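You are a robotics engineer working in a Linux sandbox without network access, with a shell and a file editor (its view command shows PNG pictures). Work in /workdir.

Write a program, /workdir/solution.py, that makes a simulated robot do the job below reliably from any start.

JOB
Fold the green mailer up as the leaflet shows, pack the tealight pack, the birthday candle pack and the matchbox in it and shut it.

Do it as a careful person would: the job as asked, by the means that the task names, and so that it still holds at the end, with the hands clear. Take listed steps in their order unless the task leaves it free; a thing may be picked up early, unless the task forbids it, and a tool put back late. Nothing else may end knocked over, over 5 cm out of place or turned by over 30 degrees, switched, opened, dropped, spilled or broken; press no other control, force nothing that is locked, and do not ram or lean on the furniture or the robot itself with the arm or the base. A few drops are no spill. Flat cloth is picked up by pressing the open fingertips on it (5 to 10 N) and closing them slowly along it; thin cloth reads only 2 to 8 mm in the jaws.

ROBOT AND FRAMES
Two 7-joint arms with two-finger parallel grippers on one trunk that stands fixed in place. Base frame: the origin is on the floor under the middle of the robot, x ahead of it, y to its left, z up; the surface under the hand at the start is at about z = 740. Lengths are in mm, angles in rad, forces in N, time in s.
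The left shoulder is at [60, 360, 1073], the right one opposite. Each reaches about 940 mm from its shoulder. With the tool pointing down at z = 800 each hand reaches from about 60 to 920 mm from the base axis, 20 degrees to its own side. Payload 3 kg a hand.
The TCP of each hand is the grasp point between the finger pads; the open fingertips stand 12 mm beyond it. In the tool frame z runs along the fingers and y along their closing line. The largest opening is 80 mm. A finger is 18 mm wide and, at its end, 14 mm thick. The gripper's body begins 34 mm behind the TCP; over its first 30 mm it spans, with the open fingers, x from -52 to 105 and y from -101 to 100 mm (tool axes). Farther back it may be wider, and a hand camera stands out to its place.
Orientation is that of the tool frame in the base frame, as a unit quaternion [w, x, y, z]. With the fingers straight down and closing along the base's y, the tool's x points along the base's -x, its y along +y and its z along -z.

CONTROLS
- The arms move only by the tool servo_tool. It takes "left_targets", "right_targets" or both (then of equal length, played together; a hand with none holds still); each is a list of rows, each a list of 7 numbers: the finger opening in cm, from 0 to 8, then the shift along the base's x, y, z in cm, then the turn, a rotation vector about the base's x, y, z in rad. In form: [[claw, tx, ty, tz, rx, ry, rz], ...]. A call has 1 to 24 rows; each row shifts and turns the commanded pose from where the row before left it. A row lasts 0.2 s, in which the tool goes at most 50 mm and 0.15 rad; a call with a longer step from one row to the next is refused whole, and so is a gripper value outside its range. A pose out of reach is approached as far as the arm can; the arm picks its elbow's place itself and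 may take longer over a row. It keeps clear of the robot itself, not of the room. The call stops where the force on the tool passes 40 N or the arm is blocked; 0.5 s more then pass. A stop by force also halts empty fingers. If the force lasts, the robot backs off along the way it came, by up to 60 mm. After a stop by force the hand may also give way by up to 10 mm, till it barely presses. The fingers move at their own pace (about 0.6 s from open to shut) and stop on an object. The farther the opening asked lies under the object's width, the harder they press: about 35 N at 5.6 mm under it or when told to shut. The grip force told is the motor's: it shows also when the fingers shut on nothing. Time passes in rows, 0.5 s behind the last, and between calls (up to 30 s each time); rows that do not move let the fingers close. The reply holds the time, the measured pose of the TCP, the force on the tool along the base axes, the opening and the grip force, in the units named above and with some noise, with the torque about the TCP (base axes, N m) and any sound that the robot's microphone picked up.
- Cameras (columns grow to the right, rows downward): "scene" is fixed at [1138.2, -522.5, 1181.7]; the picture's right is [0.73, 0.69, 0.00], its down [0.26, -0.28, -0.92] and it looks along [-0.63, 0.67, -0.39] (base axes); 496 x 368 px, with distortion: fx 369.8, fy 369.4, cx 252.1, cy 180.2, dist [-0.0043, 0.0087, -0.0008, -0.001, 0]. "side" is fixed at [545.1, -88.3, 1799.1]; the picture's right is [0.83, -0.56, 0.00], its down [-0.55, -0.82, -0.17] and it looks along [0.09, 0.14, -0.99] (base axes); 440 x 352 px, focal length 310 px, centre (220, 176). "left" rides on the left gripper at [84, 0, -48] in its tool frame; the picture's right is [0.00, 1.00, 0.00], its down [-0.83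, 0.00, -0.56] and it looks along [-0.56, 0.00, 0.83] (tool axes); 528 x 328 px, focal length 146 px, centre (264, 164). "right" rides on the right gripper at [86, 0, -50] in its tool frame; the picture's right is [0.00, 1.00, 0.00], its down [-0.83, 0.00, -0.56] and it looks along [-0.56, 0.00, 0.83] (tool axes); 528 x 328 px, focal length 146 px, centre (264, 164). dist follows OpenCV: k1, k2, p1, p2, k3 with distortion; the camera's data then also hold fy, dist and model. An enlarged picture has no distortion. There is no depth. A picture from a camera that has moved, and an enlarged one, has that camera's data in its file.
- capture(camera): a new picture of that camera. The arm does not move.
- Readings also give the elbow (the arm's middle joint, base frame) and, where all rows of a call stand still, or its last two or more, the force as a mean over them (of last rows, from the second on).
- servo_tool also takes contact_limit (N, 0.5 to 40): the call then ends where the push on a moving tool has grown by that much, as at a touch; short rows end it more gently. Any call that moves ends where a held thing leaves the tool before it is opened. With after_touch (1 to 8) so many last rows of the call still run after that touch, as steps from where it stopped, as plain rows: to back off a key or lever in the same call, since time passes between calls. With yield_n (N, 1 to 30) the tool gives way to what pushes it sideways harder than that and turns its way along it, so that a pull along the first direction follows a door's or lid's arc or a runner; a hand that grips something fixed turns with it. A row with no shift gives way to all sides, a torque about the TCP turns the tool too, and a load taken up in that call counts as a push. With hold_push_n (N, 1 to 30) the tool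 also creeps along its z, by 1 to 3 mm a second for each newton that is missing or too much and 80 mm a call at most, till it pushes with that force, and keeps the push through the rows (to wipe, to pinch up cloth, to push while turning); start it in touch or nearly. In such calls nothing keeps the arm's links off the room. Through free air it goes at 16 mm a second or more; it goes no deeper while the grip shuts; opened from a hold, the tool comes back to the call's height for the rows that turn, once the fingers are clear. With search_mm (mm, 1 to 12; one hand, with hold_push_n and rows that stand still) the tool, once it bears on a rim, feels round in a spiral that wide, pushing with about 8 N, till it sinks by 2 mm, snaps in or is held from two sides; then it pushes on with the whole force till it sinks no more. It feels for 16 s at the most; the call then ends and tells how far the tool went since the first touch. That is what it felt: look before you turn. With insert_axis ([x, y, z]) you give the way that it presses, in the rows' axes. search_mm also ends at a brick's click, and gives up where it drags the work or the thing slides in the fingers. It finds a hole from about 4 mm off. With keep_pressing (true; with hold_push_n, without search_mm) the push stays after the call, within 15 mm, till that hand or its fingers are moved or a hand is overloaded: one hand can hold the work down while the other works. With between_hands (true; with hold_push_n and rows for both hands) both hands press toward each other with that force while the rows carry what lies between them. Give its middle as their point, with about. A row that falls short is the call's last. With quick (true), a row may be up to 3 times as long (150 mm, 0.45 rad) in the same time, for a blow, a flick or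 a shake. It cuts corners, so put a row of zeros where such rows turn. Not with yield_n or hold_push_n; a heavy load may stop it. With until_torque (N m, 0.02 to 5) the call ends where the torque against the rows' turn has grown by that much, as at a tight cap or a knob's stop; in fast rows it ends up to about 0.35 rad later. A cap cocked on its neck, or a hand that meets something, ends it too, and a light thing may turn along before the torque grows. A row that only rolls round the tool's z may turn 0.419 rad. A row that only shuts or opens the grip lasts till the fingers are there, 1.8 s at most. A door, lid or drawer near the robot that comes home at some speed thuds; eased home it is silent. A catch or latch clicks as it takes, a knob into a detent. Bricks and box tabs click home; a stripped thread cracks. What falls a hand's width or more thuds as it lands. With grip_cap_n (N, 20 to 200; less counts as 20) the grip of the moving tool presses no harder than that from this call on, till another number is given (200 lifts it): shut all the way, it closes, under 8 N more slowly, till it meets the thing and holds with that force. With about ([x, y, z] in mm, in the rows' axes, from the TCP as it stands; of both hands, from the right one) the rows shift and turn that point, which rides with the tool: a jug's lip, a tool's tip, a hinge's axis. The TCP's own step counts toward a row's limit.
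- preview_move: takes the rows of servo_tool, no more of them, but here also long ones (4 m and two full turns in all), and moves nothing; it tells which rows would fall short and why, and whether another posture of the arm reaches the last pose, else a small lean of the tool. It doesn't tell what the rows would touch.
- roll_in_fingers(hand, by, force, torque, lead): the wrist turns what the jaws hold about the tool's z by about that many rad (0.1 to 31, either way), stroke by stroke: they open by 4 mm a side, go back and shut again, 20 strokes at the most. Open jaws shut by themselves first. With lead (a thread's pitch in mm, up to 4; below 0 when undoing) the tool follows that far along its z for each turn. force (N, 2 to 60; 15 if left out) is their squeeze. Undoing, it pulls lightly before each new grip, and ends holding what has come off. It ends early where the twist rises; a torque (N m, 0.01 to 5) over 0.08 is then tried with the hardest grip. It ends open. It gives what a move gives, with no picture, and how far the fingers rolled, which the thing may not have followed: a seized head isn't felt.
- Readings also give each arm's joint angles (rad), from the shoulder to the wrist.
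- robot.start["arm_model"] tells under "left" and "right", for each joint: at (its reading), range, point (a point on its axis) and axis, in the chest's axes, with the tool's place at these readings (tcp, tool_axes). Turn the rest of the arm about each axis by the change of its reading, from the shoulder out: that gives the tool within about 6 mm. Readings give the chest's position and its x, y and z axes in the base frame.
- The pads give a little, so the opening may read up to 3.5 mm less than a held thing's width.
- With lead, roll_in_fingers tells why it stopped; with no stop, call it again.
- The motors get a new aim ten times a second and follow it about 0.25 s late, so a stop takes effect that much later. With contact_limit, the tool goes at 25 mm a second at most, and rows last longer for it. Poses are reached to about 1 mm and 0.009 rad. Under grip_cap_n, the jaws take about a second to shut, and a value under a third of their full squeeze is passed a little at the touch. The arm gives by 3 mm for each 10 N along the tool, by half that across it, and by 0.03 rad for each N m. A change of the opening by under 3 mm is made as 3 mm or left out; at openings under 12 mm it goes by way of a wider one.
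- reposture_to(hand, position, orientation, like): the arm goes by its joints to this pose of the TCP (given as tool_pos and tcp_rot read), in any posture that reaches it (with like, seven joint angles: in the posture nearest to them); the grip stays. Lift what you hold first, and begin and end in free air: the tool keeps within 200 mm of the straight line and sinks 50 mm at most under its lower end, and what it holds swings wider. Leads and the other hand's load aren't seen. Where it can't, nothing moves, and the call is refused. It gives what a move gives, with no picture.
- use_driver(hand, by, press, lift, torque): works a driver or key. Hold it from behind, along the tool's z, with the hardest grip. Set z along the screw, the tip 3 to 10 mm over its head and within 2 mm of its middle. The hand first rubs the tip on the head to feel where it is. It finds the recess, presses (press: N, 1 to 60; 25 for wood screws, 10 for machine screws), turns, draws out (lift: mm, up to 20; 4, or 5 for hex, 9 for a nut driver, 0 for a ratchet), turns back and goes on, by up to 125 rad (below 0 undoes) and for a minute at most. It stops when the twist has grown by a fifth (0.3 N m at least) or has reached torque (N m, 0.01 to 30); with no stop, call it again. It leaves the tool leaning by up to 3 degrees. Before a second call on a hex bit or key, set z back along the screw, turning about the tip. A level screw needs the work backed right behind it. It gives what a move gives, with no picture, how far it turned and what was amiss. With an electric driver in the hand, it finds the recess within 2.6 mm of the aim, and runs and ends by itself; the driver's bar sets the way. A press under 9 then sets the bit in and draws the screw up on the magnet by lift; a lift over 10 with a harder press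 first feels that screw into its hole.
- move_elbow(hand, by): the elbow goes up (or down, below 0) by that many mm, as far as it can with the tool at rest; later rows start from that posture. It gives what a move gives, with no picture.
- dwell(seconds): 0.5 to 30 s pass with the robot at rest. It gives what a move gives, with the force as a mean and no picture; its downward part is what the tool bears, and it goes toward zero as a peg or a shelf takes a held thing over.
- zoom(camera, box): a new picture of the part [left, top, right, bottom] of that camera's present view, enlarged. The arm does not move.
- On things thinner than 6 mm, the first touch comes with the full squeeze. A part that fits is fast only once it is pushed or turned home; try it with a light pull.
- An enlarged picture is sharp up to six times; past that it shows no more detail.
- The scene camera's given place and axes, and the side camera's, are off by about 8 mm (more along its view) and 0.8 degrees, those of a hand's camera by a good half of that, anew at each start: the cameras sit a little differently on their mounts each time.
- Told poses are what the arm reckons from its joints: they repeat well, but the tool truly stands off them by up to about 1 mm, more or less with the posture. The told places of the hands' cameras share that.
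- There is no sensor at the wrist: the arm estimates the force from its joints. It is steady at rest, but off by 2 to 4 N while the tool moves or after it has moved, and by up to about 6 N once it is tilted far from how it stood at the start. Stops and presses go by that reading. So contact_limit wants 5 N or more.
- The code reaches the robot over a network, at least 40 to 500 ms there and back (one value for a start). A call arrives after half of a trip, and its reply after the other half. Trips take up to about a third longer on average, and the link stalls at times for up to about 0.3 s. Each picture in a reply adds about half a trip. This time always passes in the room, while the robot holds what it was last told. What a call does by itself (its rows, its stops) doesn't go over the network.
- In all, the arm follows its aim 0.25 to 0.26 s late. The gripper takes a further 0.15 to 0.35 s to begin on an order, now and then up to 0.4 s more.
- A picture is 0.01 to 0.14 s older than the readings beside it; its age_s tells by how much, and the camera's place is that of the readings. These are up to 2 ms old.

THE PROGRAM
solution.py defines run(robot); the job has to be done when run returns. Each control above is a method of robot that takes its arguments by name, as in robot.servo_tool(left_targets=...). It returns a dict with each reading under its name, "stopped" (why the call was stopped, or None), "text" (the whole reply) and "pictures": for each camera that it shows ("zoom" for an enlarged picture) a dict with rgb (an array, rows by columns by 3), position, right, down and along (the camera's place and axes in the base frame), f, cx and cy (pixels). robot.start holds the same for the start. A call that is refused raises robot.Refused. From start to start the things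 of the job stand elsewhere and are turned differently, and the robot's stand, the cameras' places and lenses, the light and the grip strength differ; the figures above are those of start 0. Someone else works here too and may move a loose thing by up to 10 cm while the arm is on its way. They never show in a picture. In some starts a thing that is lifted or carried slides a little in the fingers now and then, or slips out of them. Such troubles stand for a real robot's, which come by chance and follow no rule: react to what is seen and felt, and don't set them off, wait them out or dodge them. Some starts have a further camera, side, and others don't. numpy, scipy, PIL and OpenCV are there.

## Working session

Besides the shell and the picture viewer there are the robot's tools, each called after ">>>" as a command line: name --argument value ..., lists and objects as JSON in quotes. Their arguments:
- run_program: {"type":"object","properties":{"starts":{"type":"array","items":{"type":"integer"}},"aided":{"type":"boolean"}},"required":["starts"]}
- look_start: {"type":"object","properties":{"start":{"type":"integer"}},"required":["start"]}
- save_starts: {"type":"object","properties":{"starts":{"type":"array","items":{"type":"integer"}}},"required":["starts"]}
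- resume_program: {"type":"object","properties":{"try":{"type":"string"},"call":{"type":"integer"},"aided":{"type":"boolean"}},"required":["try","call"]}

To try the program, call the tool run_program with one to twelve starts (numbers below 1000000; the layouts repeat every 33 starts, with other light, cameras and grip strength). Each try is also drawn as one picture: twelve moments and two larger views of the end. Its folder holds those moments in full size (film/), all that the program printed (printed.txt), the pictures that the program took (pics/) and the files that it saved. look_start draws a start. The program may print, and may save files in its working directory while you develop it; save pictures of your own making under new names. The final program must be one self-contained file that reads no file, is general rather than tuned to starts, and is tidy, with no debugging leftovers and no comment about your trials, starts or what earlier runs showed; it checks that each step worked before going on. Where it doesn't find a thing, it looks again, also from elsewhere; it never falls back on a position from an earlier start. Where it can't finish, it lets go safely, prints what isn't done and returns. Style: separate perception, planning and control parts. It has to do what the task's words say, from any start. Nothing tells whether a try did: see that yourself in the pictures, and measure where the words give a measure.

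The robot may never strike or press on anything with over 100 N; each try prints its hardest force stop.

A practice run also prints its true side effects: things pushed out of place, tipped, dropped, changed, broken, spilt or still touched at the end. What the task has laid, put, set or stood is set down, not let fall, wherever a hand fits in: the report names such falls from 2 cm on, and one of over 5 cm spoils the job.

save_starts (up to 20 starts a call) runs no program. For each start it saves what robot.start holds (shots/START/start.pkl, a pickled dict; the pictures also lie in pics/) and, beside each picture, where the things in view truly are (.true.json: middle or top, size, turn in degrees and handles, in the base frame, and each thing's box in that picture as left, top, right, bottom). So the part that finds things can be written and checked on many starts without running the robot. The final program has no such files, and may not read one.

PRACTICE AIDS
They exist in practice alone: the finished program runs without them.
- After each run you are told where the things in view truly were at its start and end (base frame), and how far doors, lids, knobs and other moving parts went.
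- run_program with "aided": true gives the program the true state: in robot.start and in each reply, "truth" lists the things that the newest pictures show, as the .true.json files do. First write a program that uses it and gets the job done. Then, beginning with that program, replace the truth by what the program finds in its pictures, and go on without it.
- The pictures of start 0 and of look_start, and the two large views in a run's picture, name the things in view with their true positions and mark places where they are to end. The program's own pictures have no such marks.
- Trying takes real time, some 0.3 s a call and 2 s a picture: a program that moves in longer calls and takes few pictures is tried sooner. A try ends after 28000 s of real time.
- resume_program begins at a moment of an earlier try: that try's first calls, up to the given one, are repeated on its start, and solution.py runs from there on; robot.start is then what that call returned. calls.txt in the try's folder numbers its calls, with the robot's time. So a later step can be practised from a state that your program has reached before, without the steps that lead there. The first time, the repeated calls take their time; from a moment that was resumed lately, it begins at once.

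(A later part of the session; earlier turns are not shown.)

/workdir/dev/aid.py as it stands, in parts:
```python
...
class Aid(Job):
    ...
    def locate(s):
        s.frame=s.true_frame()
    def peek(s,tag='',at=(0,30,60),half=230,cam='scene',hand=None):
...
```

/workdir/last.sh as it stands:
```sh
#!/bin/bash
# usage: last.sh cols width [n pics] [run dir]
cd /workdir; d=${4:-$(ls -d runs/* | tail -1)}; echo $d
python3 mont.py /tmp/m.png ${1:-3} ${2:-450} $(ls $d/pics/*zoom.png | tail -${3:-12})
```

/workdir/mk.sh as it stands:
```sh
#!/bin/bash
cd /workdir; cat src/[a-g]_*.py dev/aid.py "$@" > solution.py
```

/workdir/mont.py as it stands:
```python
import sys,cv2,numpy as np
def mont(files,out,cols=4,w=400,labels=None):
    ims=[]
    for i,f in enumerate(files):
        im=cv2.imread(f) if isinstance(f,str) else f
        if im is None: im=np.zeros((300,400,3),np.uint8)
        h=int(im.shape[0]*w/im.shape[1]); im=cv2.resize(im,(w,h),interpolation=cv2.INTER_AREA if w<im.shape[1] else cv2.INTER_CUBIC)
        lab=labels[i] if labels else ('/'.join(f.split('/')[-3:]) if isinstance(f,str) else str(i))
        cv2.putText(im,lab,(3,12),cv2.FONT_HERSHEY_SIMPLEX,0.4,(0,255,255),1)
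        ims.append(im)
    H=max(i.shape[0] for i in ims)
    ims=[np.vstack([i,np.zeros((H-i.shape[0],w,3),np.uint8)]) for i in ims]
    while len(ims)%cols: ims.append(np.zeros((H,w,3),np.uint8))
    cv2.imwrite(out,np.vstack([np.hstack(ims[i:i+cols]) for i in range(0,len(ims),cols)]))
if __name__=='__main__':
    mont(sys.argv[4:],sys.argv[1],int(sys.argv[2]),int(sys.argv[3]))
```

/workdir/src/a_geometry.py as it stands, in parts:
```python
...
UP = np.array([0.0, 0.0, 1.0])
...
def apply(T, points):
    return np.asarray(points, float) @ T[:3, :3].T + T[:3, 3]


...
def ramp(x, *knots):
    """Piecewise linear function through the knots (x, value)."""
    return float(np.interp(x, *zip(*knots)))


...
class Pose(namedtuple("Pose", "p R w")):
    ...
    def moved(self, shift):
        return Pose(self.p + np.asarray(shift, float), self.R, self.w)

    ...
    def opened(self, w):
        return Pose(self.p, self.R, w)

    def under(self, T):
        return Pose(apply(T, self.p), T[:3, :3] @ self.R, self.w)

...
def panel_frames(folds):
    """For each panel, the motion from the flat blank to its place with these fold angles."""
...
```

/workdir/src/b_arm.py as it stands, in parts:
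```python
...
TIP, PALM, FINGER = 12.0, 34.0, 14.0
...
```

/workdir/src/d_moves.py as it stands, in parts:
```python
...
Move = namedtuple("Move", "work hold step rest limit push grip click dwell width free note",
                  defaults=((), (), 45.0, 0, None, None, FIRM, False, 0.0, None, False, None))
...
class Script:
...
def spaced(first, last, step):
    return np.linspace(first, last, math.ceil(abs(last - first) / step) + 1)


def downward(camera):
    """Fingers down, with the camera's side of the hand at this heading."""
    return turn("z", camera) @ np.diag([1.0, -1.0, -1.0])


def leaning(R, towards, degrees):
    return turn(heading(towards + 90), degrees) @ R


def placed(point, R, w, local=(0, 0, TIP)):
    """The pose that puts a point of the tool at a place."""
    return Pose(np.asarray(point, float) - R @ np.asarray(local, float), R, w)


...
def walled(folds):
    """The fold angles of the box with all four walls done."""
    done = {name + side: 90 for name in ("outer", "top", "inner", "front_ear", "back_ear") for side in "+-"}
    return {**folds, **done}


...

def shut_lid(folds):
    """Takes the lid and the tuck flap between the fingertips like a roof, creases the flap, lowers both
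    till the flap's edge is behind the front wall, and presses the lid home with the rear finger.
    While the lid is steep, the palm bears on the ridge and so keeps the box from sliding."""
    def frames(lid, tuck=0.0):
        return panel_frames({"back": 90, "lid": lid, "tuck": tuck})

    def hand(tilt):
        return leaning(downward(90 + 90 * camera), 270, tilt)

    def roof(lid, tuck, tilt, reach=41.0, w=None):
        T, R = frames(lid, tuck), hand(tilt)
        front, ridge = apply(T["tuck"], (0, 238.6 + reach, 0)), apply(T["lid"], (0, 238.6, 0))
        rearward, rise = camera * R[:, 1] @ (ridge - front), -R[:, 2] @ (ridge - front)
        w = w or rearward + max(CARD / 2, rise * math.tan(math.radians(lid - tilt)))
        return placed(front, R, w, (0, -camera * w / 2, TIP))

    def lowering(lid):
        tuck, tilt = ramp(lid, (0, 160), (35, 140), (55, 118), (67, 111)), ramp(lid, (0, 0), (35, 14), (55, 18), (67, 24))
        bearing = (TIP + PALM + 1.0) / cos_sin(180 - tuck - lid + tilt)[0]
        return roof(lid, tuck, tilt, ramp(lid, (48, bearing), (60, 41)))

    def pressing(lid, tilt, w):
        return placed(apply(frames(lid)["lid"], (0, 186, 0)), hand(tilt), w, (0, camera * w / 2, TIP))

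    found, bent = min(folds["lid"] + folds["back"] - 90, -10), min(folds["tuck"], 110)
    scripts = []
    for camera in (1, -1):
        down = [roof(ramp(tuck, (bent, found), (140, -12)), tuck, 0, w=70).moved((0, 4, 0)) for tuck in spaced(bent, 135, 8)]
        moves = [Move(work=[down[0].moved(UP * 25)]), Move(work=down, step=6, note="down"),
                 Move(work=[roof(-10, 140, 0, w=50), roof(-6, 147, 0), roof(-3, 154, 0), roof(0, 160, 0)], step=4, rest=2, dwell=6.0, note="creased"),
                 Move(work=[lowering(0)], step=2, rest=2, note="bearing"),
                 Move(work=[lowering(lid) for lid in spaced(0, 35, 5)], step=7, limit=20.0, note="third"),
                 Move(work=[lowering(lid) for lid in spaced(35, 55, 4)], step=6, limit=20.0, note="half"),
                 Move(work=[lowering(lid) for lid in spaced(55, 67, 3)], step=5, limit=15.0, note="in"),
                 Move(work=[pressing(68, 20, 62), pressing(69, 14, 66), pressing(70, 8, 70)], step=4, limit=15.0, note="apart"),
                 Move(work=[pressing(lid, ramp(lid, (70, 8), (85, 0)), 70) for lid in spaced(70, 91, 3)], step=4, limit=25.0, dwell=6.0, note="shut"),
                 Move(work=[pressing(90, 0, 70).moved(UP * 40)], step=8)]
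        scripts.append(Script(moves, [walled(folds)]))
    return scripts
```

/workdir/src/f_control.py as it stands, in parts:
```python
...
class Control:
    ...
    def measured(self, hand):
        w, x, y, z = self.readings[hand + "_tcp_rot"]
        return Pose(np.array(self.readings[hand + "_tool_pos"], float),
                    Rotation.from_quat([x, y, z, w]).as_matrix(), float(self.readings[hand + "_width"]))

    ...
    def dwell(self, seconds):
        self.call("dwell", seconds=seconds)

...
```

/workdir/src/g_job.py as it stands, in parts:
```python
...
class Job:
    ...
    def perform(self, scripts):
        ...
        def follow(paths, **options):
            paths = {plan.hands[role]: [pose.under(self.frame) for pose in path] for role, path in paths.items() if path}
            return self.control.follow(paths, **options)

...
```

>>> resume_program --try "runs/068_start8" --call 581 --aided true

```text
start 8: the program ran to its end; ended at 1053 s after 21 calls; force stops 0; side effects: parcel flap is still touched; parcel lid is still touched; picture: runs/069_start8/film.png
truly, at the start (base frame, mm): green mailer middle [536.0, 137.0, 741.0], turned -71.0 degrees; tealight pack middle [744.0, -168.0, 749.0], turned 167.0 degrees; green mailer inside top [540.0, 139.0, 743.0], turned -71.0 degrees; birthday candle pack middle [743.0, -15.0, 748.0], turned 124.0 degrees; matchbox middle [812.0, 34.0, 748.0], turned 137.0 degrees; green mailer left back ear middle [586.0, 272.0, 741.0], turned to 0.0 degrees (shut 90.0, open 0.0); green mailer left wall top middle [486.0, 286.0, 741.0], turned to 0.0 degrees (shut 90.0, open 0.0); green mailer left outer wall middle [498.0, 252.0, 741.0], turned to -0.0 degrees (shut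 90.0, open 0.0); green mailer left inner wall middle [475.0, 319.0, 741.0], turned to 0.0 degrees (shut 90.0, open 0.0); green mailer left lid wing middle [676.0, 292.0, 741.0], turned to 0.0 degrees (shut 90.0, open 0.0); green mailer back wall middle [623.0, 167.0, 741.0], turned to -0.0 degrees (shut 90.0, open 0.0); green mailer right inner wall middle [598.0, -45.0, 741.0], turned to 0.0 degrees (shut 90.0, open 0.0); green mailer left front ear middle [415.0, 214.0, 741.0], turned to -0.0 degrees (shut 90.0, open 0.0); green mailer right wall top middle [587.0, -11.0, 741.0], turned to 0.0 degrees (shut 90.0, open 0.0); green mailer lid middle [708.0, 196.0, 741.0], turned to -0.0 degrees (shut 90.0, open 0.0); green mailer right outer wall middle [575.0, 23.0, 741.0], turned to -0.0 degrees (shut 90.0, open 0.0)
truly, at the end (base frame, mm): green mailer middle [521.0, 127.0, 741.0], turned -83.0 degrees; tealight pack middle [518.0, 101.0, 752.0], turned -173.0 degrees; green mailer inside top [525.0, 127.0, 743.0], turned -83.0 degrees; birthday candle pack middle [510.0, 146.0, 751.0], turned -169.0 degrees; matchbox middle [515.0, 101.0, 770.0], turned -173.0 degrees; green mailer tuck flap middle [519.0, 127.0, 880.0], turned to 140.2 degrees (shut 90.0, open 0.0); green mailer lid middle [552.0, 131.0, 857.0], turned to 26.5 degrees (shut 90.0, open 0.0); green mailer left lid wing middle [521.0, 205.0, 847.0], turned to 87.9 degrees (shut 90.0, open 0.0); green mailer right lid wing middle [539.0, 52.0, 847.0], turned to 90.4 degrees (shut 90.0, open 0.0); green mailer left wall top middle [510.0, 211.0, 807.0], turned to 88.0 degrees (shut 90.0, open 0.0); green mailer right wall top middle [531.0, 42.0, 807.0], turned to 84.9 degrees (shut 90.0, open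 0.0); green mailer back wall middle [579.0, 134.0, 774.0], turned to 91.2 degrees (shut 90.0, open 0.0); green mailer front wall middle [462.0, 120.0, 774.0], turned to 89.6 degrees (shut 90.0, open 0.0); green mailer left inner wall middle [511.0, 208.0, 775.0], turned to 91.4 degrees (shut 90.0, open 0.0); green mailer right inner wall middle [531.0, 46.0, 775.0], turned to 94.5 degrees (shut 90.0, open 0.0); green mailer left outer wall middle [510.0, 215.0, 774.0], turned to 89.6 degrees (shut 90.0, open 0.0)
truly, parts that move: green mailer left back ear turns from 90 (shut) to 0 (open) degrees: 0 at the start, 0 to 0 on the way, 0 at the end; green mailer left wall top turns from 90 (shut) to 0 (open) degrees: 0 at the start, 0 to 88 on the way, 88 at the end; green mailer left outer wall turns from 90 (shut) to 0 (open) degrees: -0 at the start, -0 to 89.6 on the way, 89.6 at the end; green mailer left inner wall turns from 90 (shut) to 0 (open) degrees: 0 at the start, 0 to 91.4 on the way, 91.4 at the end; green mailer left lid wing turns from 90 (shut) to 0 (open) degrees: 0 at the start, 0 to 152.1 on the way, 87.9 at the end; green mailer back wall turns from 90 (shut) to 0 (open) degrees: -0 at the start, -0 to 91.2 on the way, 91.2 at the end; green mailer right inner wall turns from 90 (shut) to 0 (open) degrees: 0 at the start, 0 to 94.5 on the way, 94.5 at the end; green mailer left front ear turns from 90 (shut) to 0 (open) degrees: -0 at the start, -0 to -0 on the way, -0 at the end
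#5 start | tuck=68 lid=-21 wing+=90 wing-=88 top+=85 | box [-0.4 -0.   1. ] -0 0 | l[-1.2  1.4 -0.2] r[-1.1 -0.4  0.2] w 50.5 59.6
plan (0, {'work': 'left', 'hold': 'right'}, 1.05) 0.2s
#11 down | tuck=135 lid=-14 wing+=90 wing-=88 top+=85 | box [ 0.6 -0.2  1. ] -0 0 | l[-0.2  2.3  2.7] r[-1.2  0.1  0. ] w 70.6 59.6
#15 creased | tuck=159 lid=-2 wing+=90 wing-=88 top+=85 | box [ 0.6 -0.2  1. ] 1 0 | l[0.2 2.9 4.7] r[-1.5  0.4  0. ] w 17.9 59.6
#18 bearing | tuck=160 lid=-2 wing+=90 wing-=88 top+=85 | box [ 0.6 -0.2  1. ] 1 0 | l[0.1 1.  2.1] r[-1.5  0.4  0. ] w 21.8 59.6
FAILURE the hand met something
#21 failed | tuck=140 lid=26 wing+=90 wing-=88 top+=85 | box [ 0.1 -4.1  1. ] 1 0 | l[-0.3 -0.2  6.1] r[-1.3  0.2  0.8] w 35.1 59.6
```

```bash
cd /workdir; ./last.sh 5 380 10
```

```text
runs/069_start8
```

View /tmp/m.png

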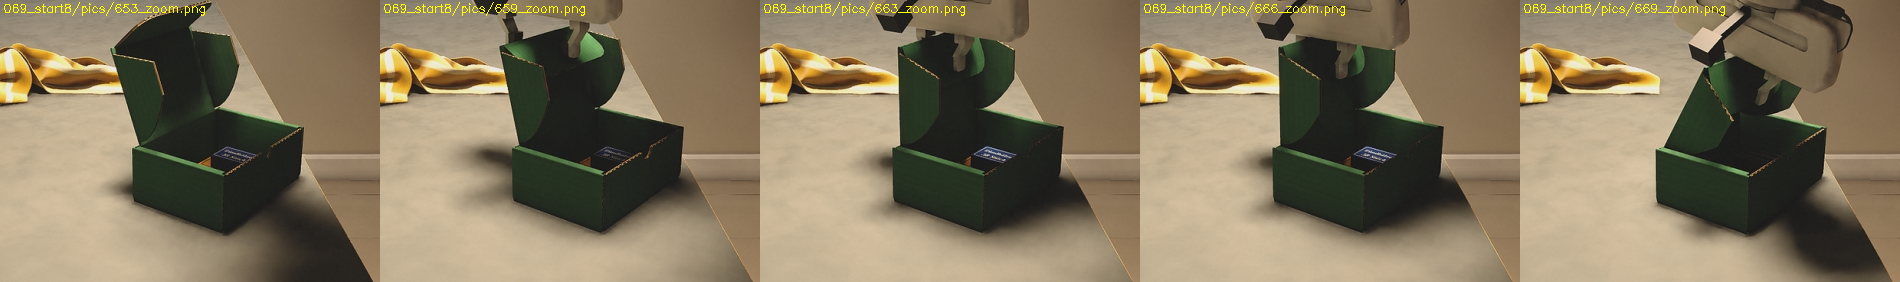

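```bash
cd /workdir; tail -5 runs/069_start8/calls.txt; cat > dev/x7.py <<'E'
def main(j):
    j.locate();c=j.control;j.tfolds.update(front=89,back=90,tuck=68,lid=-21);h='left'
    S=shut_lid(j.tfolds)[0];W=S.moves[4].work+S.moves[5].work
    print([round(float(P.R[1,2]),2) for P in W])
    for i,P in enumerate(W[1:]):
        try: c.follow({h:[P.under(j.frame)]},step=4,rest=2)
        except Failure: break
        j.peek(str(i),at=(-78,45,75),half=45)
        print('   ',{k:j.tfolds[k] for k in('lid','back','wing+','wing-','tuck','top+','top-','outer+','outer-')},apply(np.linalg.inv(j.frame),c.measured(h).p)-P.p)
E
./mk.sh dev/x7.py
```

```text
598 1047.5 s zoom
599 1048.0 s capture
600 1052.3 s servo_tool
601 1052.6 s zoom
602 1053.0 s capture
```

>>> resume_program --try "runs/069_start8" --call 599 --aided true

```text
start 8: the program ran to its end; ended at 1084 s after 42 calls; force stops 0; side effects: parcel lid is still touched; parcel flap is still touched; picture: runs/070_start8/film.png
truly, at the start (base frame, mm): green mailer middle [536.0, 137.0, 741.0], turned -71.0 degrees; tealight pack middle [744.0, -168.0, 749.0], turned 167.0 degrees; green mailer inside top [540.0, 139.0, 743.0], turned -71.0 degrees; birthday candle pack middle [743.0, -15.0, 748.0], turned 124.0 degrees; matchbox middle [812.0, 34.0, 748.0], turned 137.0 degrees; green mailer left back ear middle [586.0, 272.0, 741.0], turned to 0.0 degrees (shut 90.0, open 0.0); green mailer left wall top middle [486.0, 286.0, 741.0], turned to 0.0 degrees (shut 90.0, open 0.0); green mailer left outer wall middle [498.0, 252.0, 741.0], turned to -0.0 degrees (shut 90.0, open 0.0); green mailer left inner wall middle [475.0, 319.0, 741.0], turned to 0.0 degrees (shut 90.0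, open 0.0); green mailer left lid wing middle [676.0, 292.0, 741.0], turned to 0.0 degrees (shut 90.0, open 0.0); green mailer back wall middle [623.0, 167.0, 741.0], turned to -0.0 degrees (shut 90.0, open 0.0); green mailer right inner wall middle [598.0, -45.0, 741.0], turned to 0.0 degrees (shut 90.0, open 0.0); green mailer left front ear middle [415.0, 214.0, 741.0], turned to -0.0 degrees (shut 90.0, open 0.0); green mailer right wall top middle [587.0, -11.0, 741.0], turned to 0.0 degrees (shut 90.0, open 0.0); green mailer lid middle [708.0, 196.0, 741.0], turned to -0.0 degrees (shut 90.0, open 0.0); green mailer right outer wall middle [575.0, 23.0, 741.0], turned to -0.0 degrees (shut 90.0, open 0.0)
truly, at the end (base frame, mm): green mailer middle [522.0, 125.0, 741.0], turned -83.0 degrees; tealight pack middle [518.0, 99.0, 752.0], turned -173.0 degrees; green mailer inside top [525.0, 126.0, 743.0], turned -83.0 degrees; birthday candle pack middle [511.0, 146.0, 751.0], turned -170.0 degrees; matchbox middle [516.0, 99.0, 770.0], turned -174.0 degrees; green mailer tuck flap middle [486.0, 121.0, 845.0], turned to 124.0 degrees (shut 90.0, open 0.0); green mailer lid middle [533.0, 127.0, 840.0], turned to 52.7 degrees (shut 90.0, open 0.0); green mailer left lid wing middle [509.0, 202.0, 821.0], turned to 88.3 degrees (shut 90.0, open 0.0); green mailer front wall middle [463.0, 118.0, 774.0], turned to 89.6 degrees (shut 90.0, open 0.0); green mailer right lid wing middle [527.0, 49.0, 821.0], turned to 90.4 degrees (shut 90.0, open 0.0); green mailer left wall top middle [511.0, 210.0, 807.0], turned to 87.9 degrees (shut 90.0, open 0.0); green mailer right wall top middle [532.0, 41.0, 807.0], turned to 84.8 degrees (shut 90.0, open 0.0); green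 mailer back wall middle [579.0, 132.0, 774.0], turned to 91.2 degrees (shut 90.0, open 0.0); green mailer left inner wall middle [512.0, 206.0, 775.0], turned to 91.5 degrees (shut 90.0, open 0.0); green mailer right inner wall middle [531.0, 45.0, 775.0], turned to 94.6 degrees (shut 90.0, open 0.0); green mailer left outer wall middle [511.0, 213.0, 774.0], turned to 89.6 degrees (shut 90.0, open 0.0)
truly, parts that move: green mailer left back ear turns from 90 (shut) to 0 (open) degrees: 0 at the start, 0 to 0 on the way, 0 at the end; green mailer left wall top turns from 90 (shut) to 0 (open) degrees: 0 at the start, 0 to 88 on the way, 87.9 at the end; green mailer left outer wall turns from 90 (shut) to 0 (open) degrees: -0 at the start, -0 to 89.6 on the way, 89.6 at the end; green mailer left inner wall turns from 90 (shut) to 0 (open) degrees: 0 at the start, 0 to 91.5 on the way, 91.5 at the end; green mailer left lid wing turns from 90 (shut) to 0 (open) degrees: 0 at the start, 0 to 88.3 on the way, 88.3 at the end; green mailer back wall turns from 90 (shut) to 0 (open) degrees: -0 at the start, -0 to 91.2 on the way, 91.2 at the end; green mailer right inner wall turns from 90 (shut) to 0 (open) degrees: 0 at the start, 0 to 94.6 on the way, 94.6 at the end; green mailer left front ear turns from 90 (shut) to 0 (open) degrees: -0 at the start, -0 to -0 on the way, -0 at the end
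lid=22 wing-=88 wing+=90 top+=85 | box [ 1.6 -4.3  2. ] 0 0 | l[ 1.  -3.1 11.8] r[-0.2  0.7 -0.8] w 30.1 59.6
    {'lid': 21.7, 'back': 90.4, 'wing+': 90.4, 'wing-': 87.8, 'tuck': 148.6, 'top+': 84.9, 'top-': 87.9, 'outer+': 89.6, 'outer-': 89.6} [ 0.5 -0.4  2.9]
#21 5 | tuck=143 lid=29 wing-=88 wing+=90 top+=85 | box [ 1.6 -4.3  3. ] 0 2 | l[-2.7 -2.   9.9] r[-0.1  0.6 -0.7] w 34.3 59.6
    {'lid': 29.1, 'back': 90.3, 'wing+': 90.4, 'wing-': 87.8, 'tuck': 142.8, 'top+': 84.9, 'top-': 87.9, 'outer+': 89.6, 'outer-': 89.6} [ 0.4 -0.3  2.7]
#24 6 | tuck=139 lid=33 wing-=88 wing+=90 top+=85 | box [ 1.8 -2.3  2. ] 0 1 | l[-0.4 -2.9 11. ] r[-1.2 -0.1 -0.5] w 37.7 59.6
    {'lid': 33.4, 'back': 90.1, 'wing+': 90.4, 'wing-': 87.8, 'tuck': 138.9, 'top+': 84.8, 'top-': 87.9, 'outer+': 89.6, 'outer-': 89.6} [ 0.6 -0.8  2.7]
#27 7 | tuck=139 lid=33 wing-=88 wing+=90 top+=85 | box [ 1.8 -2.3  2. ] 0 1 | l[-0.3 -2.4 10.5] r[-1.2 -0.1 -0.5] w 37.7 59.6
    {'lid': 33.4, 'back': 90.1, 'wing+': 90.4, 'wing-': 87.8, 'tuck': 138.9, 'top+': 84.8, 'top-': 87.9, 'outer+': 89.6, 'outer-': 89.6} [ 0.6 -0.8  2.6]
#30 8 | tuck=136 lid=38 wing-=88 wing+=90 top+=85 | box [ 2.  -0.3  1. ] 0 0 | l[ 0.7 -2.   6.7] r[-1.3  0.1 -0.4] w 39.8 59.6
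    {'lid': 38.3, 'back': 90.9, 'wing+': 90.4, 'wing-': 87.8, 'tuck': 136.3, 'top+': 84.8, 'top-': 87.9, 'outer+': 89.6, 'outer-': 89.6} [ 0.5 -1.   0.7]
#33 9 | tuck=130 lid=43 wing-=88 wing+=90 top+=85 | box [1.3 1.8 1. ] 0 0 | l[-1.4 -1.9  4.2] r[-1.2  0.1 -0.2] w 45.6 59.6
    {'lid': 43.2, 'back': 91.2, 'wing+': 90.4, 'wing-': 88.0, 'tuck': 130.4, 'top+': 84.8, 'top-': 87.9, 'outer+': 89.6, 'outer-': 89.6} [ 0.5 -0.8 -0.4]
#36 10 | tuck=126 lid=48 wing-=88 wing+=90 top+=85 | box [1.3 1.8 1. ] 0 0 | l[1.3 0.2 4. ] r[-1.2  0.1 -0.2] w 50.3 59.6
    {'lid': 47.5, 'back': 91.2, 'wing+': 90.4, 'wing-': 88.1, 'tuck': 126.0, 'top+': 84.8, 'top-': 87.9, 'outer+': 89.6, 'outer-': 89.6} [-0.2 -1.2 -1. ]
#39 11 | tuck=125 lid=50 wing-=88 wing+=90 top+=85 | box [ 1.  -0.2  1. ] 0 0 | l[0.3 1.2 1.1] r[-1.3  0.3 -0.7] w 51.8 59.6
    {'lid': 49.9, 'back': 91.2, 'wing+': 90.4, 'wing-': 88.2, 'tuck': 124.7, 'top+': 84.8, 'top-': 87.9, 'outer+': 89.6, 'outer-': 89.6} [-0.5 -0.2 -0.6]
#42 12 | tuck=124 lid=53 wing-=88 wing+=90 top+=85 | box [ 1.7 -3.3  1. ] 0 0 | l[1.2 1.5 3.2] r[-1.2  0.3 -0.5] w 51.9 59.6
    {'lid': 52.7, 'back': 91.2, 'wing+': 90.4, 'wing-': 88.3, 'tuck': 124.0, 'top+': 84.8, 'top-': 87.9, 'outer+': 89.6, 'outer-': 89.6} [-0.3 -0.6 -0.8]
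```

```bash
cd /workdir; ./last.sh 4 440 8
```

```text
runs/070_start8
```

View /tmp/m.png

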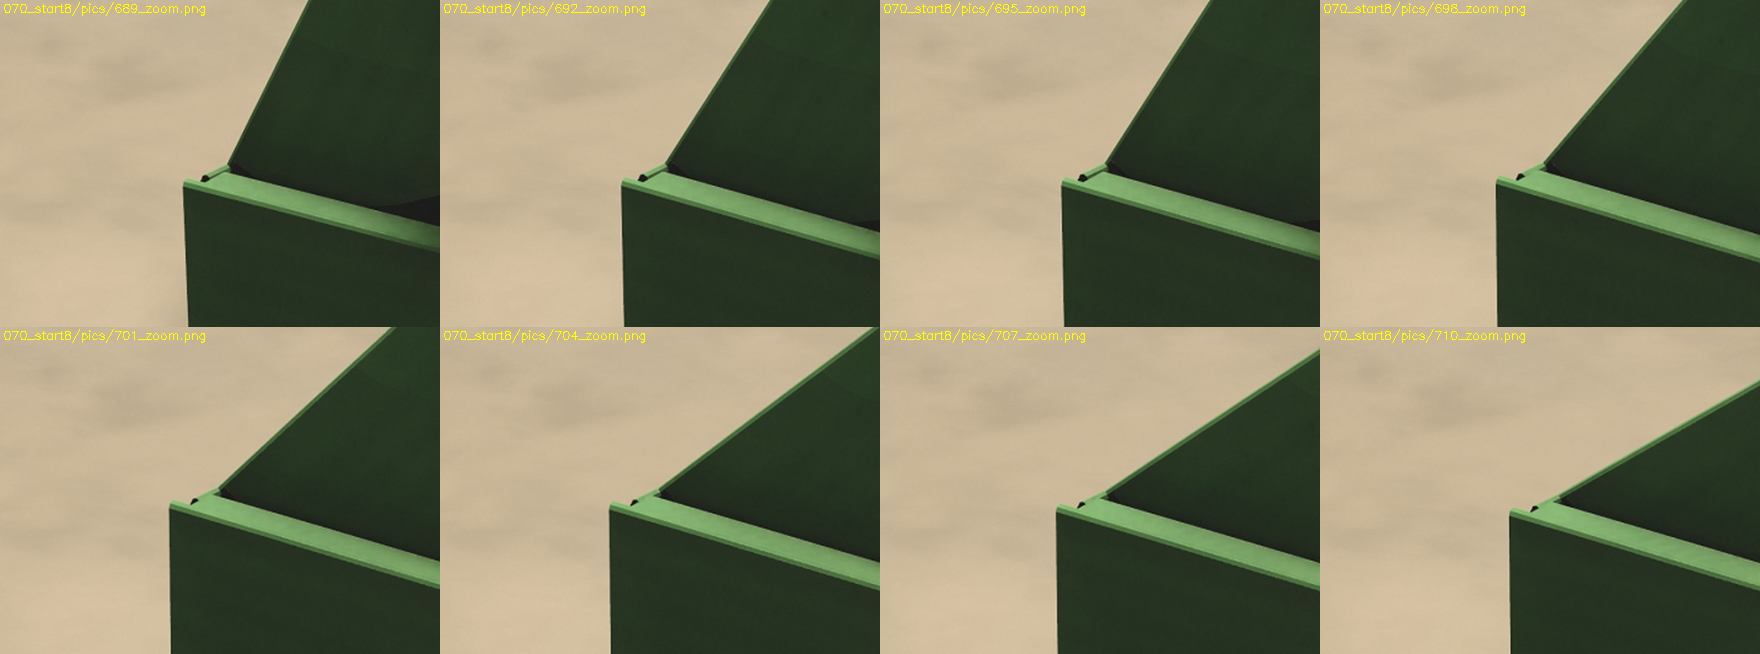

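```bash
cd /workdir; python3 - <<'E'
s=open('src/d_moves.py').read()
a=s.index('def shut_lid(')
s=s[:a]+'''def shut_lid(folds):
    """Takes the lid and the tuck flap between the fingertips like a roof, creases the flap, lowers both
    till the flap's edge is behind the front wall, and presses the lid home with the rear finger.
    The fingertips keep to their spots, just so far from the ridge that the palm keeps the box from sliding."""
    def spots(lid, tuck):
        frames = panel_frames({"back": 90, "lid": lid, "tuck": tuck})
        return apply(frames["tuck"], (0, 238.6 + 48, 0)), apply(frames["lid"], (0, 238.6 - 48, 0))

    def finger(point, rear, tilt, w):
        return placed(point, leaning(downward(90 + 90 * camera), 270, tilt), w, (0, rear * camera * w / 2, TIP))

    def roof(lid, tuck):
        front, rear = spots(lid, tuck)
        return finger(front, -1, lid - (180 - tuck) / 2, np.linalg.norm(rear - front))

    def pressing(lid, tilt):
        return finger(spots(lid, 0)[1], 1, tilt, 72)

    found, bent = min(folds["lid"] + folds["back"] - 90, -5), min(folds["tuck"], 110)
    scripts = []
    for camera in (1, -1):
        down = [finger(spots(ramp(tuck, (bent, found), (145, -2)), tuck)[0], -1, ramp(tuck, (110, 0), (145, -12)), 78)
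                for tuck in spaced(bent, 145, 7)]
        moves = [Move(work=[down[0].moved(UP * 25)]), Move(work=down, step=6, note="down"),
                 Move(work=[down[-1].opened(w).moved(-camera * down[-1].R[:, 1] * (78 - w) / 2) for w in (70, 62, 54, 46, 38)]),
                 Move(work=[roof(0, tuck) for tuck in (147, 152, 157)], step=3, rest=2, dwell=6.0, note="creased"),
                 Move(work=[roof(lid, ramp(lid, (0, 157), (35, 150), (57, 114), (64, 111))) for lid in spaced(0, 57, 3)], step=6, note="half"),
                 Move(work=[roof(lid, ramp(lid, (57, 114), (64, 111))) for lid in (59, 61, 63, 64)], step=3, limit=15.0, note="in"),
                 Move(work=[finger(spots(64, 0)[1], 1, 29.5, w) for w in (61, 65, 69, 72)], step=4, rest=2, note="apart"),
                 Move(work=[pressing(lid, ramp(lid, (64, 29.5), (85, 0))) for lid in spaced(64, 91, 3)], step=4, limit=25.0, dwell=6.0, note="shut"),
                 Move(work=[pressing(90, 0).moved(UP * 40)], step=8)]
        scripts.append(Script(moves, [walled(folds)]))
    return scripts
'''
open('src/d_moves.py','w').write(s)
E
cat > dev/x7.py <<'E'
def main(j):
    j.locate();c=j.control;j.tfolds.update(front=89,back=90);j.peek('start')
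    j.perform(shut_lid(j.tfolds));j.peek('shut');c.dwell(20);j.peek('later')
E
./mk.sh dev/x7.py
```

```text
(no output)
```

>>> resume_program --try "runs/068_start8" --call 581 --aided true

```text
start 8: the program ran to its end; ended at 1055 s after 22 calls; force stops 1, the hardest at 46 N; side effects: parcel lid is still touched; parcel flap is still touched; picture: runs/071_start8/film.png
truly, at the start (base frame, mm): green mailer middle [536.0, 137.0, 741.0], turned -71.0 degrees; tealight pack middle [744.0, -168.0, 749.0], turned 167.0 degrees; green mailer inside top [540.0, 139.0, 743.0], turned -71.0 degrees; birthday candle pack middle [743.0, -15.0, 748.0], turned 124.0 degrees; matchbox middle [812.0, 34.0, 748.0], turned 137.0 degrees; green mailer left back ear middle [586.0, 272.0, 741.0], turned to 0.0 degrees (shut 90.0, open 0.0); green mailer left wall top middle [486.0, 286.0, 741.0], turned to 0.0 degrees (shut 90.0, open 0.0); green mailer left outer wall middle [498.0, 252.0, 741.0], turned to -0.0 degrees (shut 90.0, open 0.0); green mailer left inner wall middle [475.0, 319.0, 741.0], turned to 0.0 degrees (shut 90.0, open 0.0); green mailer left lid wing middle [676.0, 292.0, 741.0], turned to 0.0 degrees (shut 90.0, open 0.0); green mailer back wall middle [623.0, 167.0, 741.0], turned to -0.0 degrees (shut 90.0, open 0.0); green mailer right inner wall middle [598.0, -45.0, 741.0], turned to 0.0 degrees (shut 90.0, open 0.0); green mailer left front ear middle [415.0, 214.0, 741.0], turned to -0.0 degrees (shut 90.0, open 0.0); green mailer right wall top middle [587.0, -11.0, 741.0], turned to 0.0 degrees (shut 90.0, open 0.0); green mailer lid middle [708.0, 196.0, 741.0], turned to -0.0 degrees (shut 90.0, open 0.0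); green mailer right outer wall middle [575.0, 23.0, 741.0], turned to -0.0 degrees (shut 90.0, open 0.0)
truly, at the end (base frame, mm): green mailer middle [476.0, 121.0, 741.0], turned -83.0 degrees; tealight pack middle [491.0, 97.0, 752.0], turned -173.0 degrees; green mailer inside top [480.0, 122.0, 743.0], turned -83.0 degrees; birthday candle pack middle [476.0, 142.0, 751.0], turned -170.0 degrees; matchbox middle [491.0, 98.0, 770.0], turned -174.0 degrees; green mailer lid middle [535.0, 128.0, 864.0], turned to -3.4 degrees (shut 90.0, open 0.0); green mailer tuck flap middle [511.0, 125.0, 910.0], turned to 114.4 degrees (shut 90.0, open 0.0); green mailer right lid wing middle [521.0, 49.0, 865.0], turned to 90.4 degrees (shut 90.0, open 0.0); green mailer left lid wing middle [502.0, 203.0, 865.0], turned to 87.9 degrees (shut 90.0, open 0.0); green mailer back wall middle [534.0, 128.0, 774.0], turned to 91.2 degrees (shut 90.0, open 0.0); green mailer right wall top middle [486.0, 37.0, 807.0], turned to 84.8 degrees (shut 90.0, open 0.0); green mailer left wall top middle [466.0, 206.0, 807.0], turned to 87.9 degrees (shut 90.0, open 0.0); green mailer right inner wall middle [486.0, 40.0, 775.0], turned to 94.5 degrees (shut 90.0, open 0.0); green mailer left inner wall middle [466.0, 202.0, 775.0], turned to 91.5 degrees (shut 90.0, open 0.0); green mailer right outer wall middle [487.0, 33.0, 774.0], turned to 89.6 degrees (shut 90.0, open 0.0); green mailer left outer wall middle [465.0, 209.0, 774.0], turned to 89.6 degrees (shut 90.0, open 0.0)
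truly, parts that move: green mailer left back ear turns from 90 (shut) to 0 (open) degrees: 0 at the start, 0 to 0 on the way, 0 at the end; green mailer left wall top turns from 90 (shut) to 0 (open) degrees: 0 at the start, 0 to 88 on the way, 87.9 at the end; green mailer left outer wall turns from 90 (shut) to 0 (open) degrees: -0 at the start, -0 to 89.6 on the way, 89.6 at the end; green mailer left inner wall turns from 90 (shut) to 0 (open) degrees: 0 at the start, 0 to 91.5 on the way, 91.5 at the end; green mailer left lid wing turns from 90 (shut) to 0 (open) degrees: 0 at the start, 0 to 87.9 on the way, 87.9 at the end; green mailer back wall turns from 90 (shut) to 0 (open) degrees: -0 at the start, -0 to 91.2 on the way, 91.2 at the end; green mailer right inner wall turns from 90 (shut) to 0 (open) degrees: 0 at the start, 0 to 94.5 on the way, 94.5 at the end; green mailer left front ear turns from 90 (shut) to 0 (open) degrees: -0 at the start, -0 to -0 on the way, -0 at the end
#5 start | tuck=68 lid=-21 wing+=90 wing-=88 top+=85 | box [-0.4 -0.   1. ] -0 0 | l[-1.2  1.4 -0.2] r[-1.1 -0.4  0.2] w 50.5 59.6
plan (0, {'work': 'left', 'hold': 'right'}, 1.05) 0.2s
#12 down | tuck=96 lid=-18 wing+=90 wing-=88 top+=85 | box [-0.2  1.9  1. ] -0 0 | l[-2.8 -0.6  2.4] r[-1.2 -1.   0.5] w 78.5 59.6
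STOP stopped in row 5 (left hand): the held thing left the tool; the commanded pose is now the measured o
STOP stopped in row 1 (left hand): the held thing left the tool; the commanded pose is now the measured o
#19 creased | tuck=114 lid=-27 wing+=90 wing-=88 top+=85 | box [ -1.3 -53.3  25. ] -0 10 | l[-1.5 -1.6  0. ] r[-0.9 -0.9 -0.1] w 37.0 59.6
STOP stopped in row 17 (left hand): the force on the tool passed its limit at 46 N (the readings are from
FAILURE a move was stopped: stopped in row 17 (left hand): the force on the tool passed its limit at 46 N (the readings are from after the stop); the commanded pose is now the measured one
#22 failed | tuck=114 lid=-3 wing+=90 wing-=88 top+=85 | box [  1.1 -49.5   1. ] 1 0 | l[1.3 1.5 0.5] r[-1.5 -1.4 -0.4] w 47.0 59.6
```

```bash
cd /workdir; ./last.sh 5 380 10
```

```text
runs/071_start8
```

View /tmp/m.png

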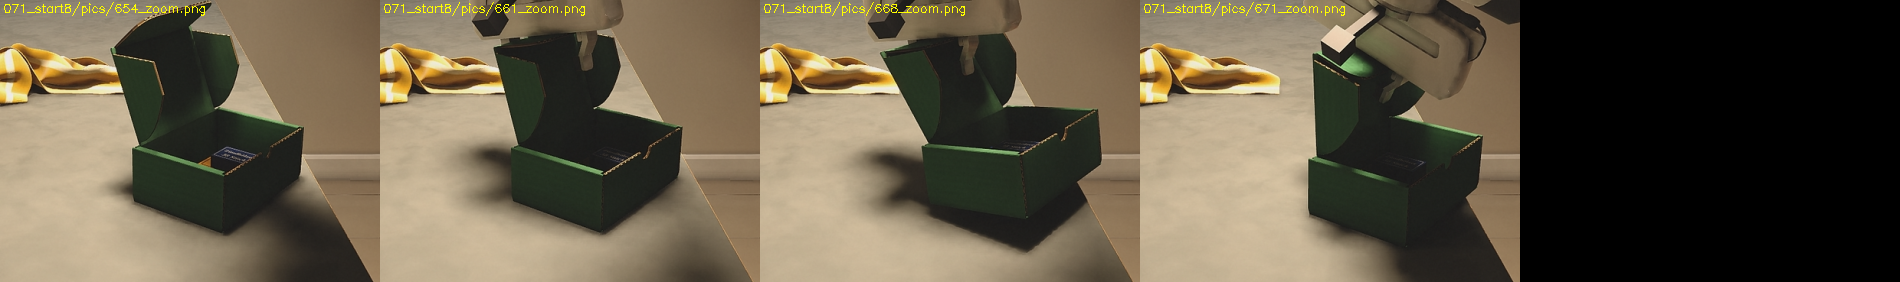

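```bash
cd /workdir; python3 - <<'E'
s=open('src/d_moves.py').read()
s=s.replace('''    def spots(lid, tuck):''','''    def spots(lid, tuck, reach=48.0):''').replace("238.6 + 48","238.6 + reach").replace("238.6 - 48","238.6 - reach")
s=s.replace('''    def roof(lid, tuck):
        front, rear = spots(lid, tuck)''','''    def roof(lid, tuck, reach=48.0):
        front, rear = spots(lid, tuck, reach)''')
s=s.replace('''        down = [finger(spots(ramp(tuck, (bent, found), (145, -2)), tuck)[0], -1, ramp(tuck, (110, 0), (145, -12)), 78)
                for tuck in spaced(bent, 145, 7)]
''','''        down = [finger(spots(ramp(tuck, (bent, found), (145, -8)), tuck, ramp(tuck, (100, 35), (145, 40)))[0], -1,
                       ramp(tuck, (125, 0), (145, -8)), ramp(tuck, (125, 72), (145, 50))) for tuck in spaced(bent, 145, 7)]
''')
s=s.replace('''                 Move(work=[down[-1].opened(w).moved(-camera * down[-1].R[:, 1] * (78 - w) / 2) for w in (70, 62, 54, 46, 38)]),
                 Move(work=[roof(0, tuck) for tuck in (147, 152, 157)], step=3,''','''                 Move(work=[roof(-5, 147, 40), roof(-2, 152, 41), roof(0, 158, 42), roof(0, 158)], step=3,''')
open('src/d_moves.py','w').write(s)
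E
./mk.sh dev/x7.py
```

```text
(no output)
```

>>> resume_program --try "runs/068_start8" --call 581 --aided true

```text
start 8: the program ran to its end; ended at 1059 s after 27 calls; force stops 0; side effects: parcel lid is still touched; parcel flap is still touched; picture: runs/072_start8/film.png
truly, at the start (base frame, mm): green mailer middle [536.0, 137.0, 741.0], turned -71.0 degrees; tealight pack middle [744.0, -168.0, 749.0], turned 167.0 degrees; green mailer inside top [540.0, 139.0, 743.0], turned -71.0 degrees; birthday candle pack middle [743.0, -15.0, 748.0], turned 124.0 degrees; matchbox middle [812.0, 34.0, 748.0], turned 137.0 degrees; green mailer left back ear middle [586.0, 272.0, 741.0], turned to 0.0 degrees (shut 90.0, open 0.0); green mailer left wall top middle [486.0, 286.0, 741.0], turned to 0.0 degrees (shut 90.0, open 0.0); green mailer left outer wall middle [498.0, 252.0, 741.0], turned to -0.0 degrees (shut 90.0, open 0.0); green mailer left inner wall middle [475.0, 319.0, 741.0], turned to 0.0 degrees (shut 90.0, open 0.0); green mailer left lid wing middle [676.0, 292.0, 741.0], turned to 0.0 degrees (shut 90.0, open 0.0); green mailer back wall middle [623.0, 167.0, 741.0], turned to -0.0 degrees (shut 90.0, open 0.0); green mailer right inner wall middle [598.0, -45.0, 741.0], turned to 0.0 degrees (shut 90.0, open 0.0); green mailer left front ear middle [415.0, 214.0, 741.0], turned to -0.0 degrees (shut 90.0, open 0.0); green mailer right wall top middle [587.0, -11.0, 741.0], turned to 0.0 degrees (shut 90.0, open 0.0); green mailer lid middle [708.0, 196.0, 741.0], turned to -0.0 degrees (shut 90.0, open 0.0); green mailer right outer wall middle [575.0, 23.0, 741.0], turned to -0.0 degrees (shut 90.0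, open 0.0)
truly, at the end (base frame, mm): green mailer middle [515.0, 126.0, 741.0], turned -83.0 degrees; tealight pack middle [510.0, 99.0, 752.0], turned -174.0 degrees; green mailer inside top [519.0, 127.0, 743.0], turned -83.0 degrees; birthday candle pack middle [504.0, 145.0, 751.0], turned -170.0 degrees; matchbox middle [508.0, 100.0, 770.0], turned -174.0 degrees; green mailer tuck flap middle [462.0, 120.0, 837.0], turned to 96.5 degrees (shut 90.0, open 0.0); green mailer lid middle [522.0, 127.0, 835.0], turned to 58.9 degrees (shut 90.0, open 0.0); green mailer front wall middle [456.0, 119.0, 774.0], turned to 89.3 degrees (shut 90.0, open 0.0); green mailer right lid wing middle [519.0, 49.0, 814.0], turned to 90.4 degrees (shut 90.0, open 0.0); green mailer left lid wing middle [501.0, 203.0, 815.0], turned to 88.4 degrees (shut 90.0, open 0.0); green mailer right wall top middle [525.0, 42.0, 807.0], turned to 84.8 degrees (shut 90.0, open 0.0); green mailer left wall top middle [504.0, 211.0, 807.0], turned to 87.8 degrees (shut 90.0, open 0.0); green mailer right inner wall middle [524.0, 45.0, 775.0], turned to 94.6 degrees (shut 90.0, open 0.0); green mailer back wall middle [572.0, 133.0, 774.0], turned to 91.2 degrees (shut 90.0, open 0.0); green mailer left inner wall middle [505.0, 207.0, 775.0], turned to 91.5 degrees (shut 90.0, open 0.0); green mailer right outer wall middle [525.0, 38.0, 774.0], turned to 89.6 degrees (shut 90.0, open 0.0)
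truly, parts that move: green mailer left back ear turns from 90 (shut) to 0 (open) degrees: 0 at the start, 0 to 0 on the way, 0 at the end; green mailer left wall top turns from 90 (shut) to 0 (open) degrees: 0 at the start, 0 to 88 on the way, 87.8 at the end; green mailer left outer wall turns from 90 (shut) to 0 (open) degrees: -0 at the start, -0 to 89.6 on the way, 89.6 at the end; green mailer left inner wall turns from 90 (shut) to 0 (open) degrees: 0 at the start, 0 to 91.5 on the way, 91.5 at the end; green mailer left lid wing turns from 90 (shut) to 0 (open) degrees: 0 at the start, 0 to 88.4 on the way, 88.4 at the end; green mailer back wall turns from 90 (shut) to 0 (open) degrees: -0 at the start, -0 to 91.2 on the way, 91.2 at the end; green mailer right inner wall turns from 90 (shut) to 0 (open) degrees: 0 at the start, 0 to 94.6 on the way, 94.6 at the end; green mailer left front ear turns from 90 (shut) to 0 (open) degrees: -0 at the start, -0 to -0 on the way, -0 at the end
#5 start | tuck=68 lid=-21 wing+=90 wing-=88 top+=85 | box [-0.4 -0.   1. ] -0 0 | l[-1.2  1.4 -0.2] r[-1.1 -0.4  0.2] w 50.5 59.6
plan (0, {'work': 'left', 'hold': 'right'}, 1.04) 0.3s
#11 down | tuck=138 lid=-14 wing+=90 wing-=88 top+=85 | box [-0.4 -0.   1. ] -0 0 | l[-0.6  2.   2. ] r[-1.6 -1.2 -0.6] w 50.5 59.6
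#15 creased | tuck=159 lid=-13 wing+=90 wing-=88 top+=85 | box [ -0.9 -13.1   1. ] -0 0 | l[-1.3  1.6  1.6] r[-1.2 -1.   0.3] w 21.6 59.6
#18 half | tuck=119 lid=52 wing+=90 wing-=88 top+=85 | box [ 0.1 -4.1  1. ] 1 0 | l[0.5 2.5 1.7] r[-1.3 -1.   0.8] w 55.2 59.6
#21 in | tuck=120 lid=60 wing+=90 wing-=88 top+=85 | box [-0.1 -6.1  1. ] -0 0 | l[-0.3  0.1  2.6] r[ 0.1 -0.9  1.2] w 55.0 59.6
#24 apart | tuck=103 lid=59 wing+=90 wing-=88 top+=85 | box [-0.1 -6.1  1. ] -0 0 | l[0.3 1.1 5.3] r[-0.1 -1.4  0.6] w 72.2 59.6
FAILURE the hand met something
#27 failed | tuck=96 lid=59 wing+=90 wing-=88 top+=85 | box [  0.5 -10.2   1. ] 1 0 | l[0.5 0.5 3.5] r[-0.1 -1.3 -0.1] w 71.5 59.6
```

```bash
cd /workdir; ./last.sh 5 380 10
```

```text
runs/072_start8
```

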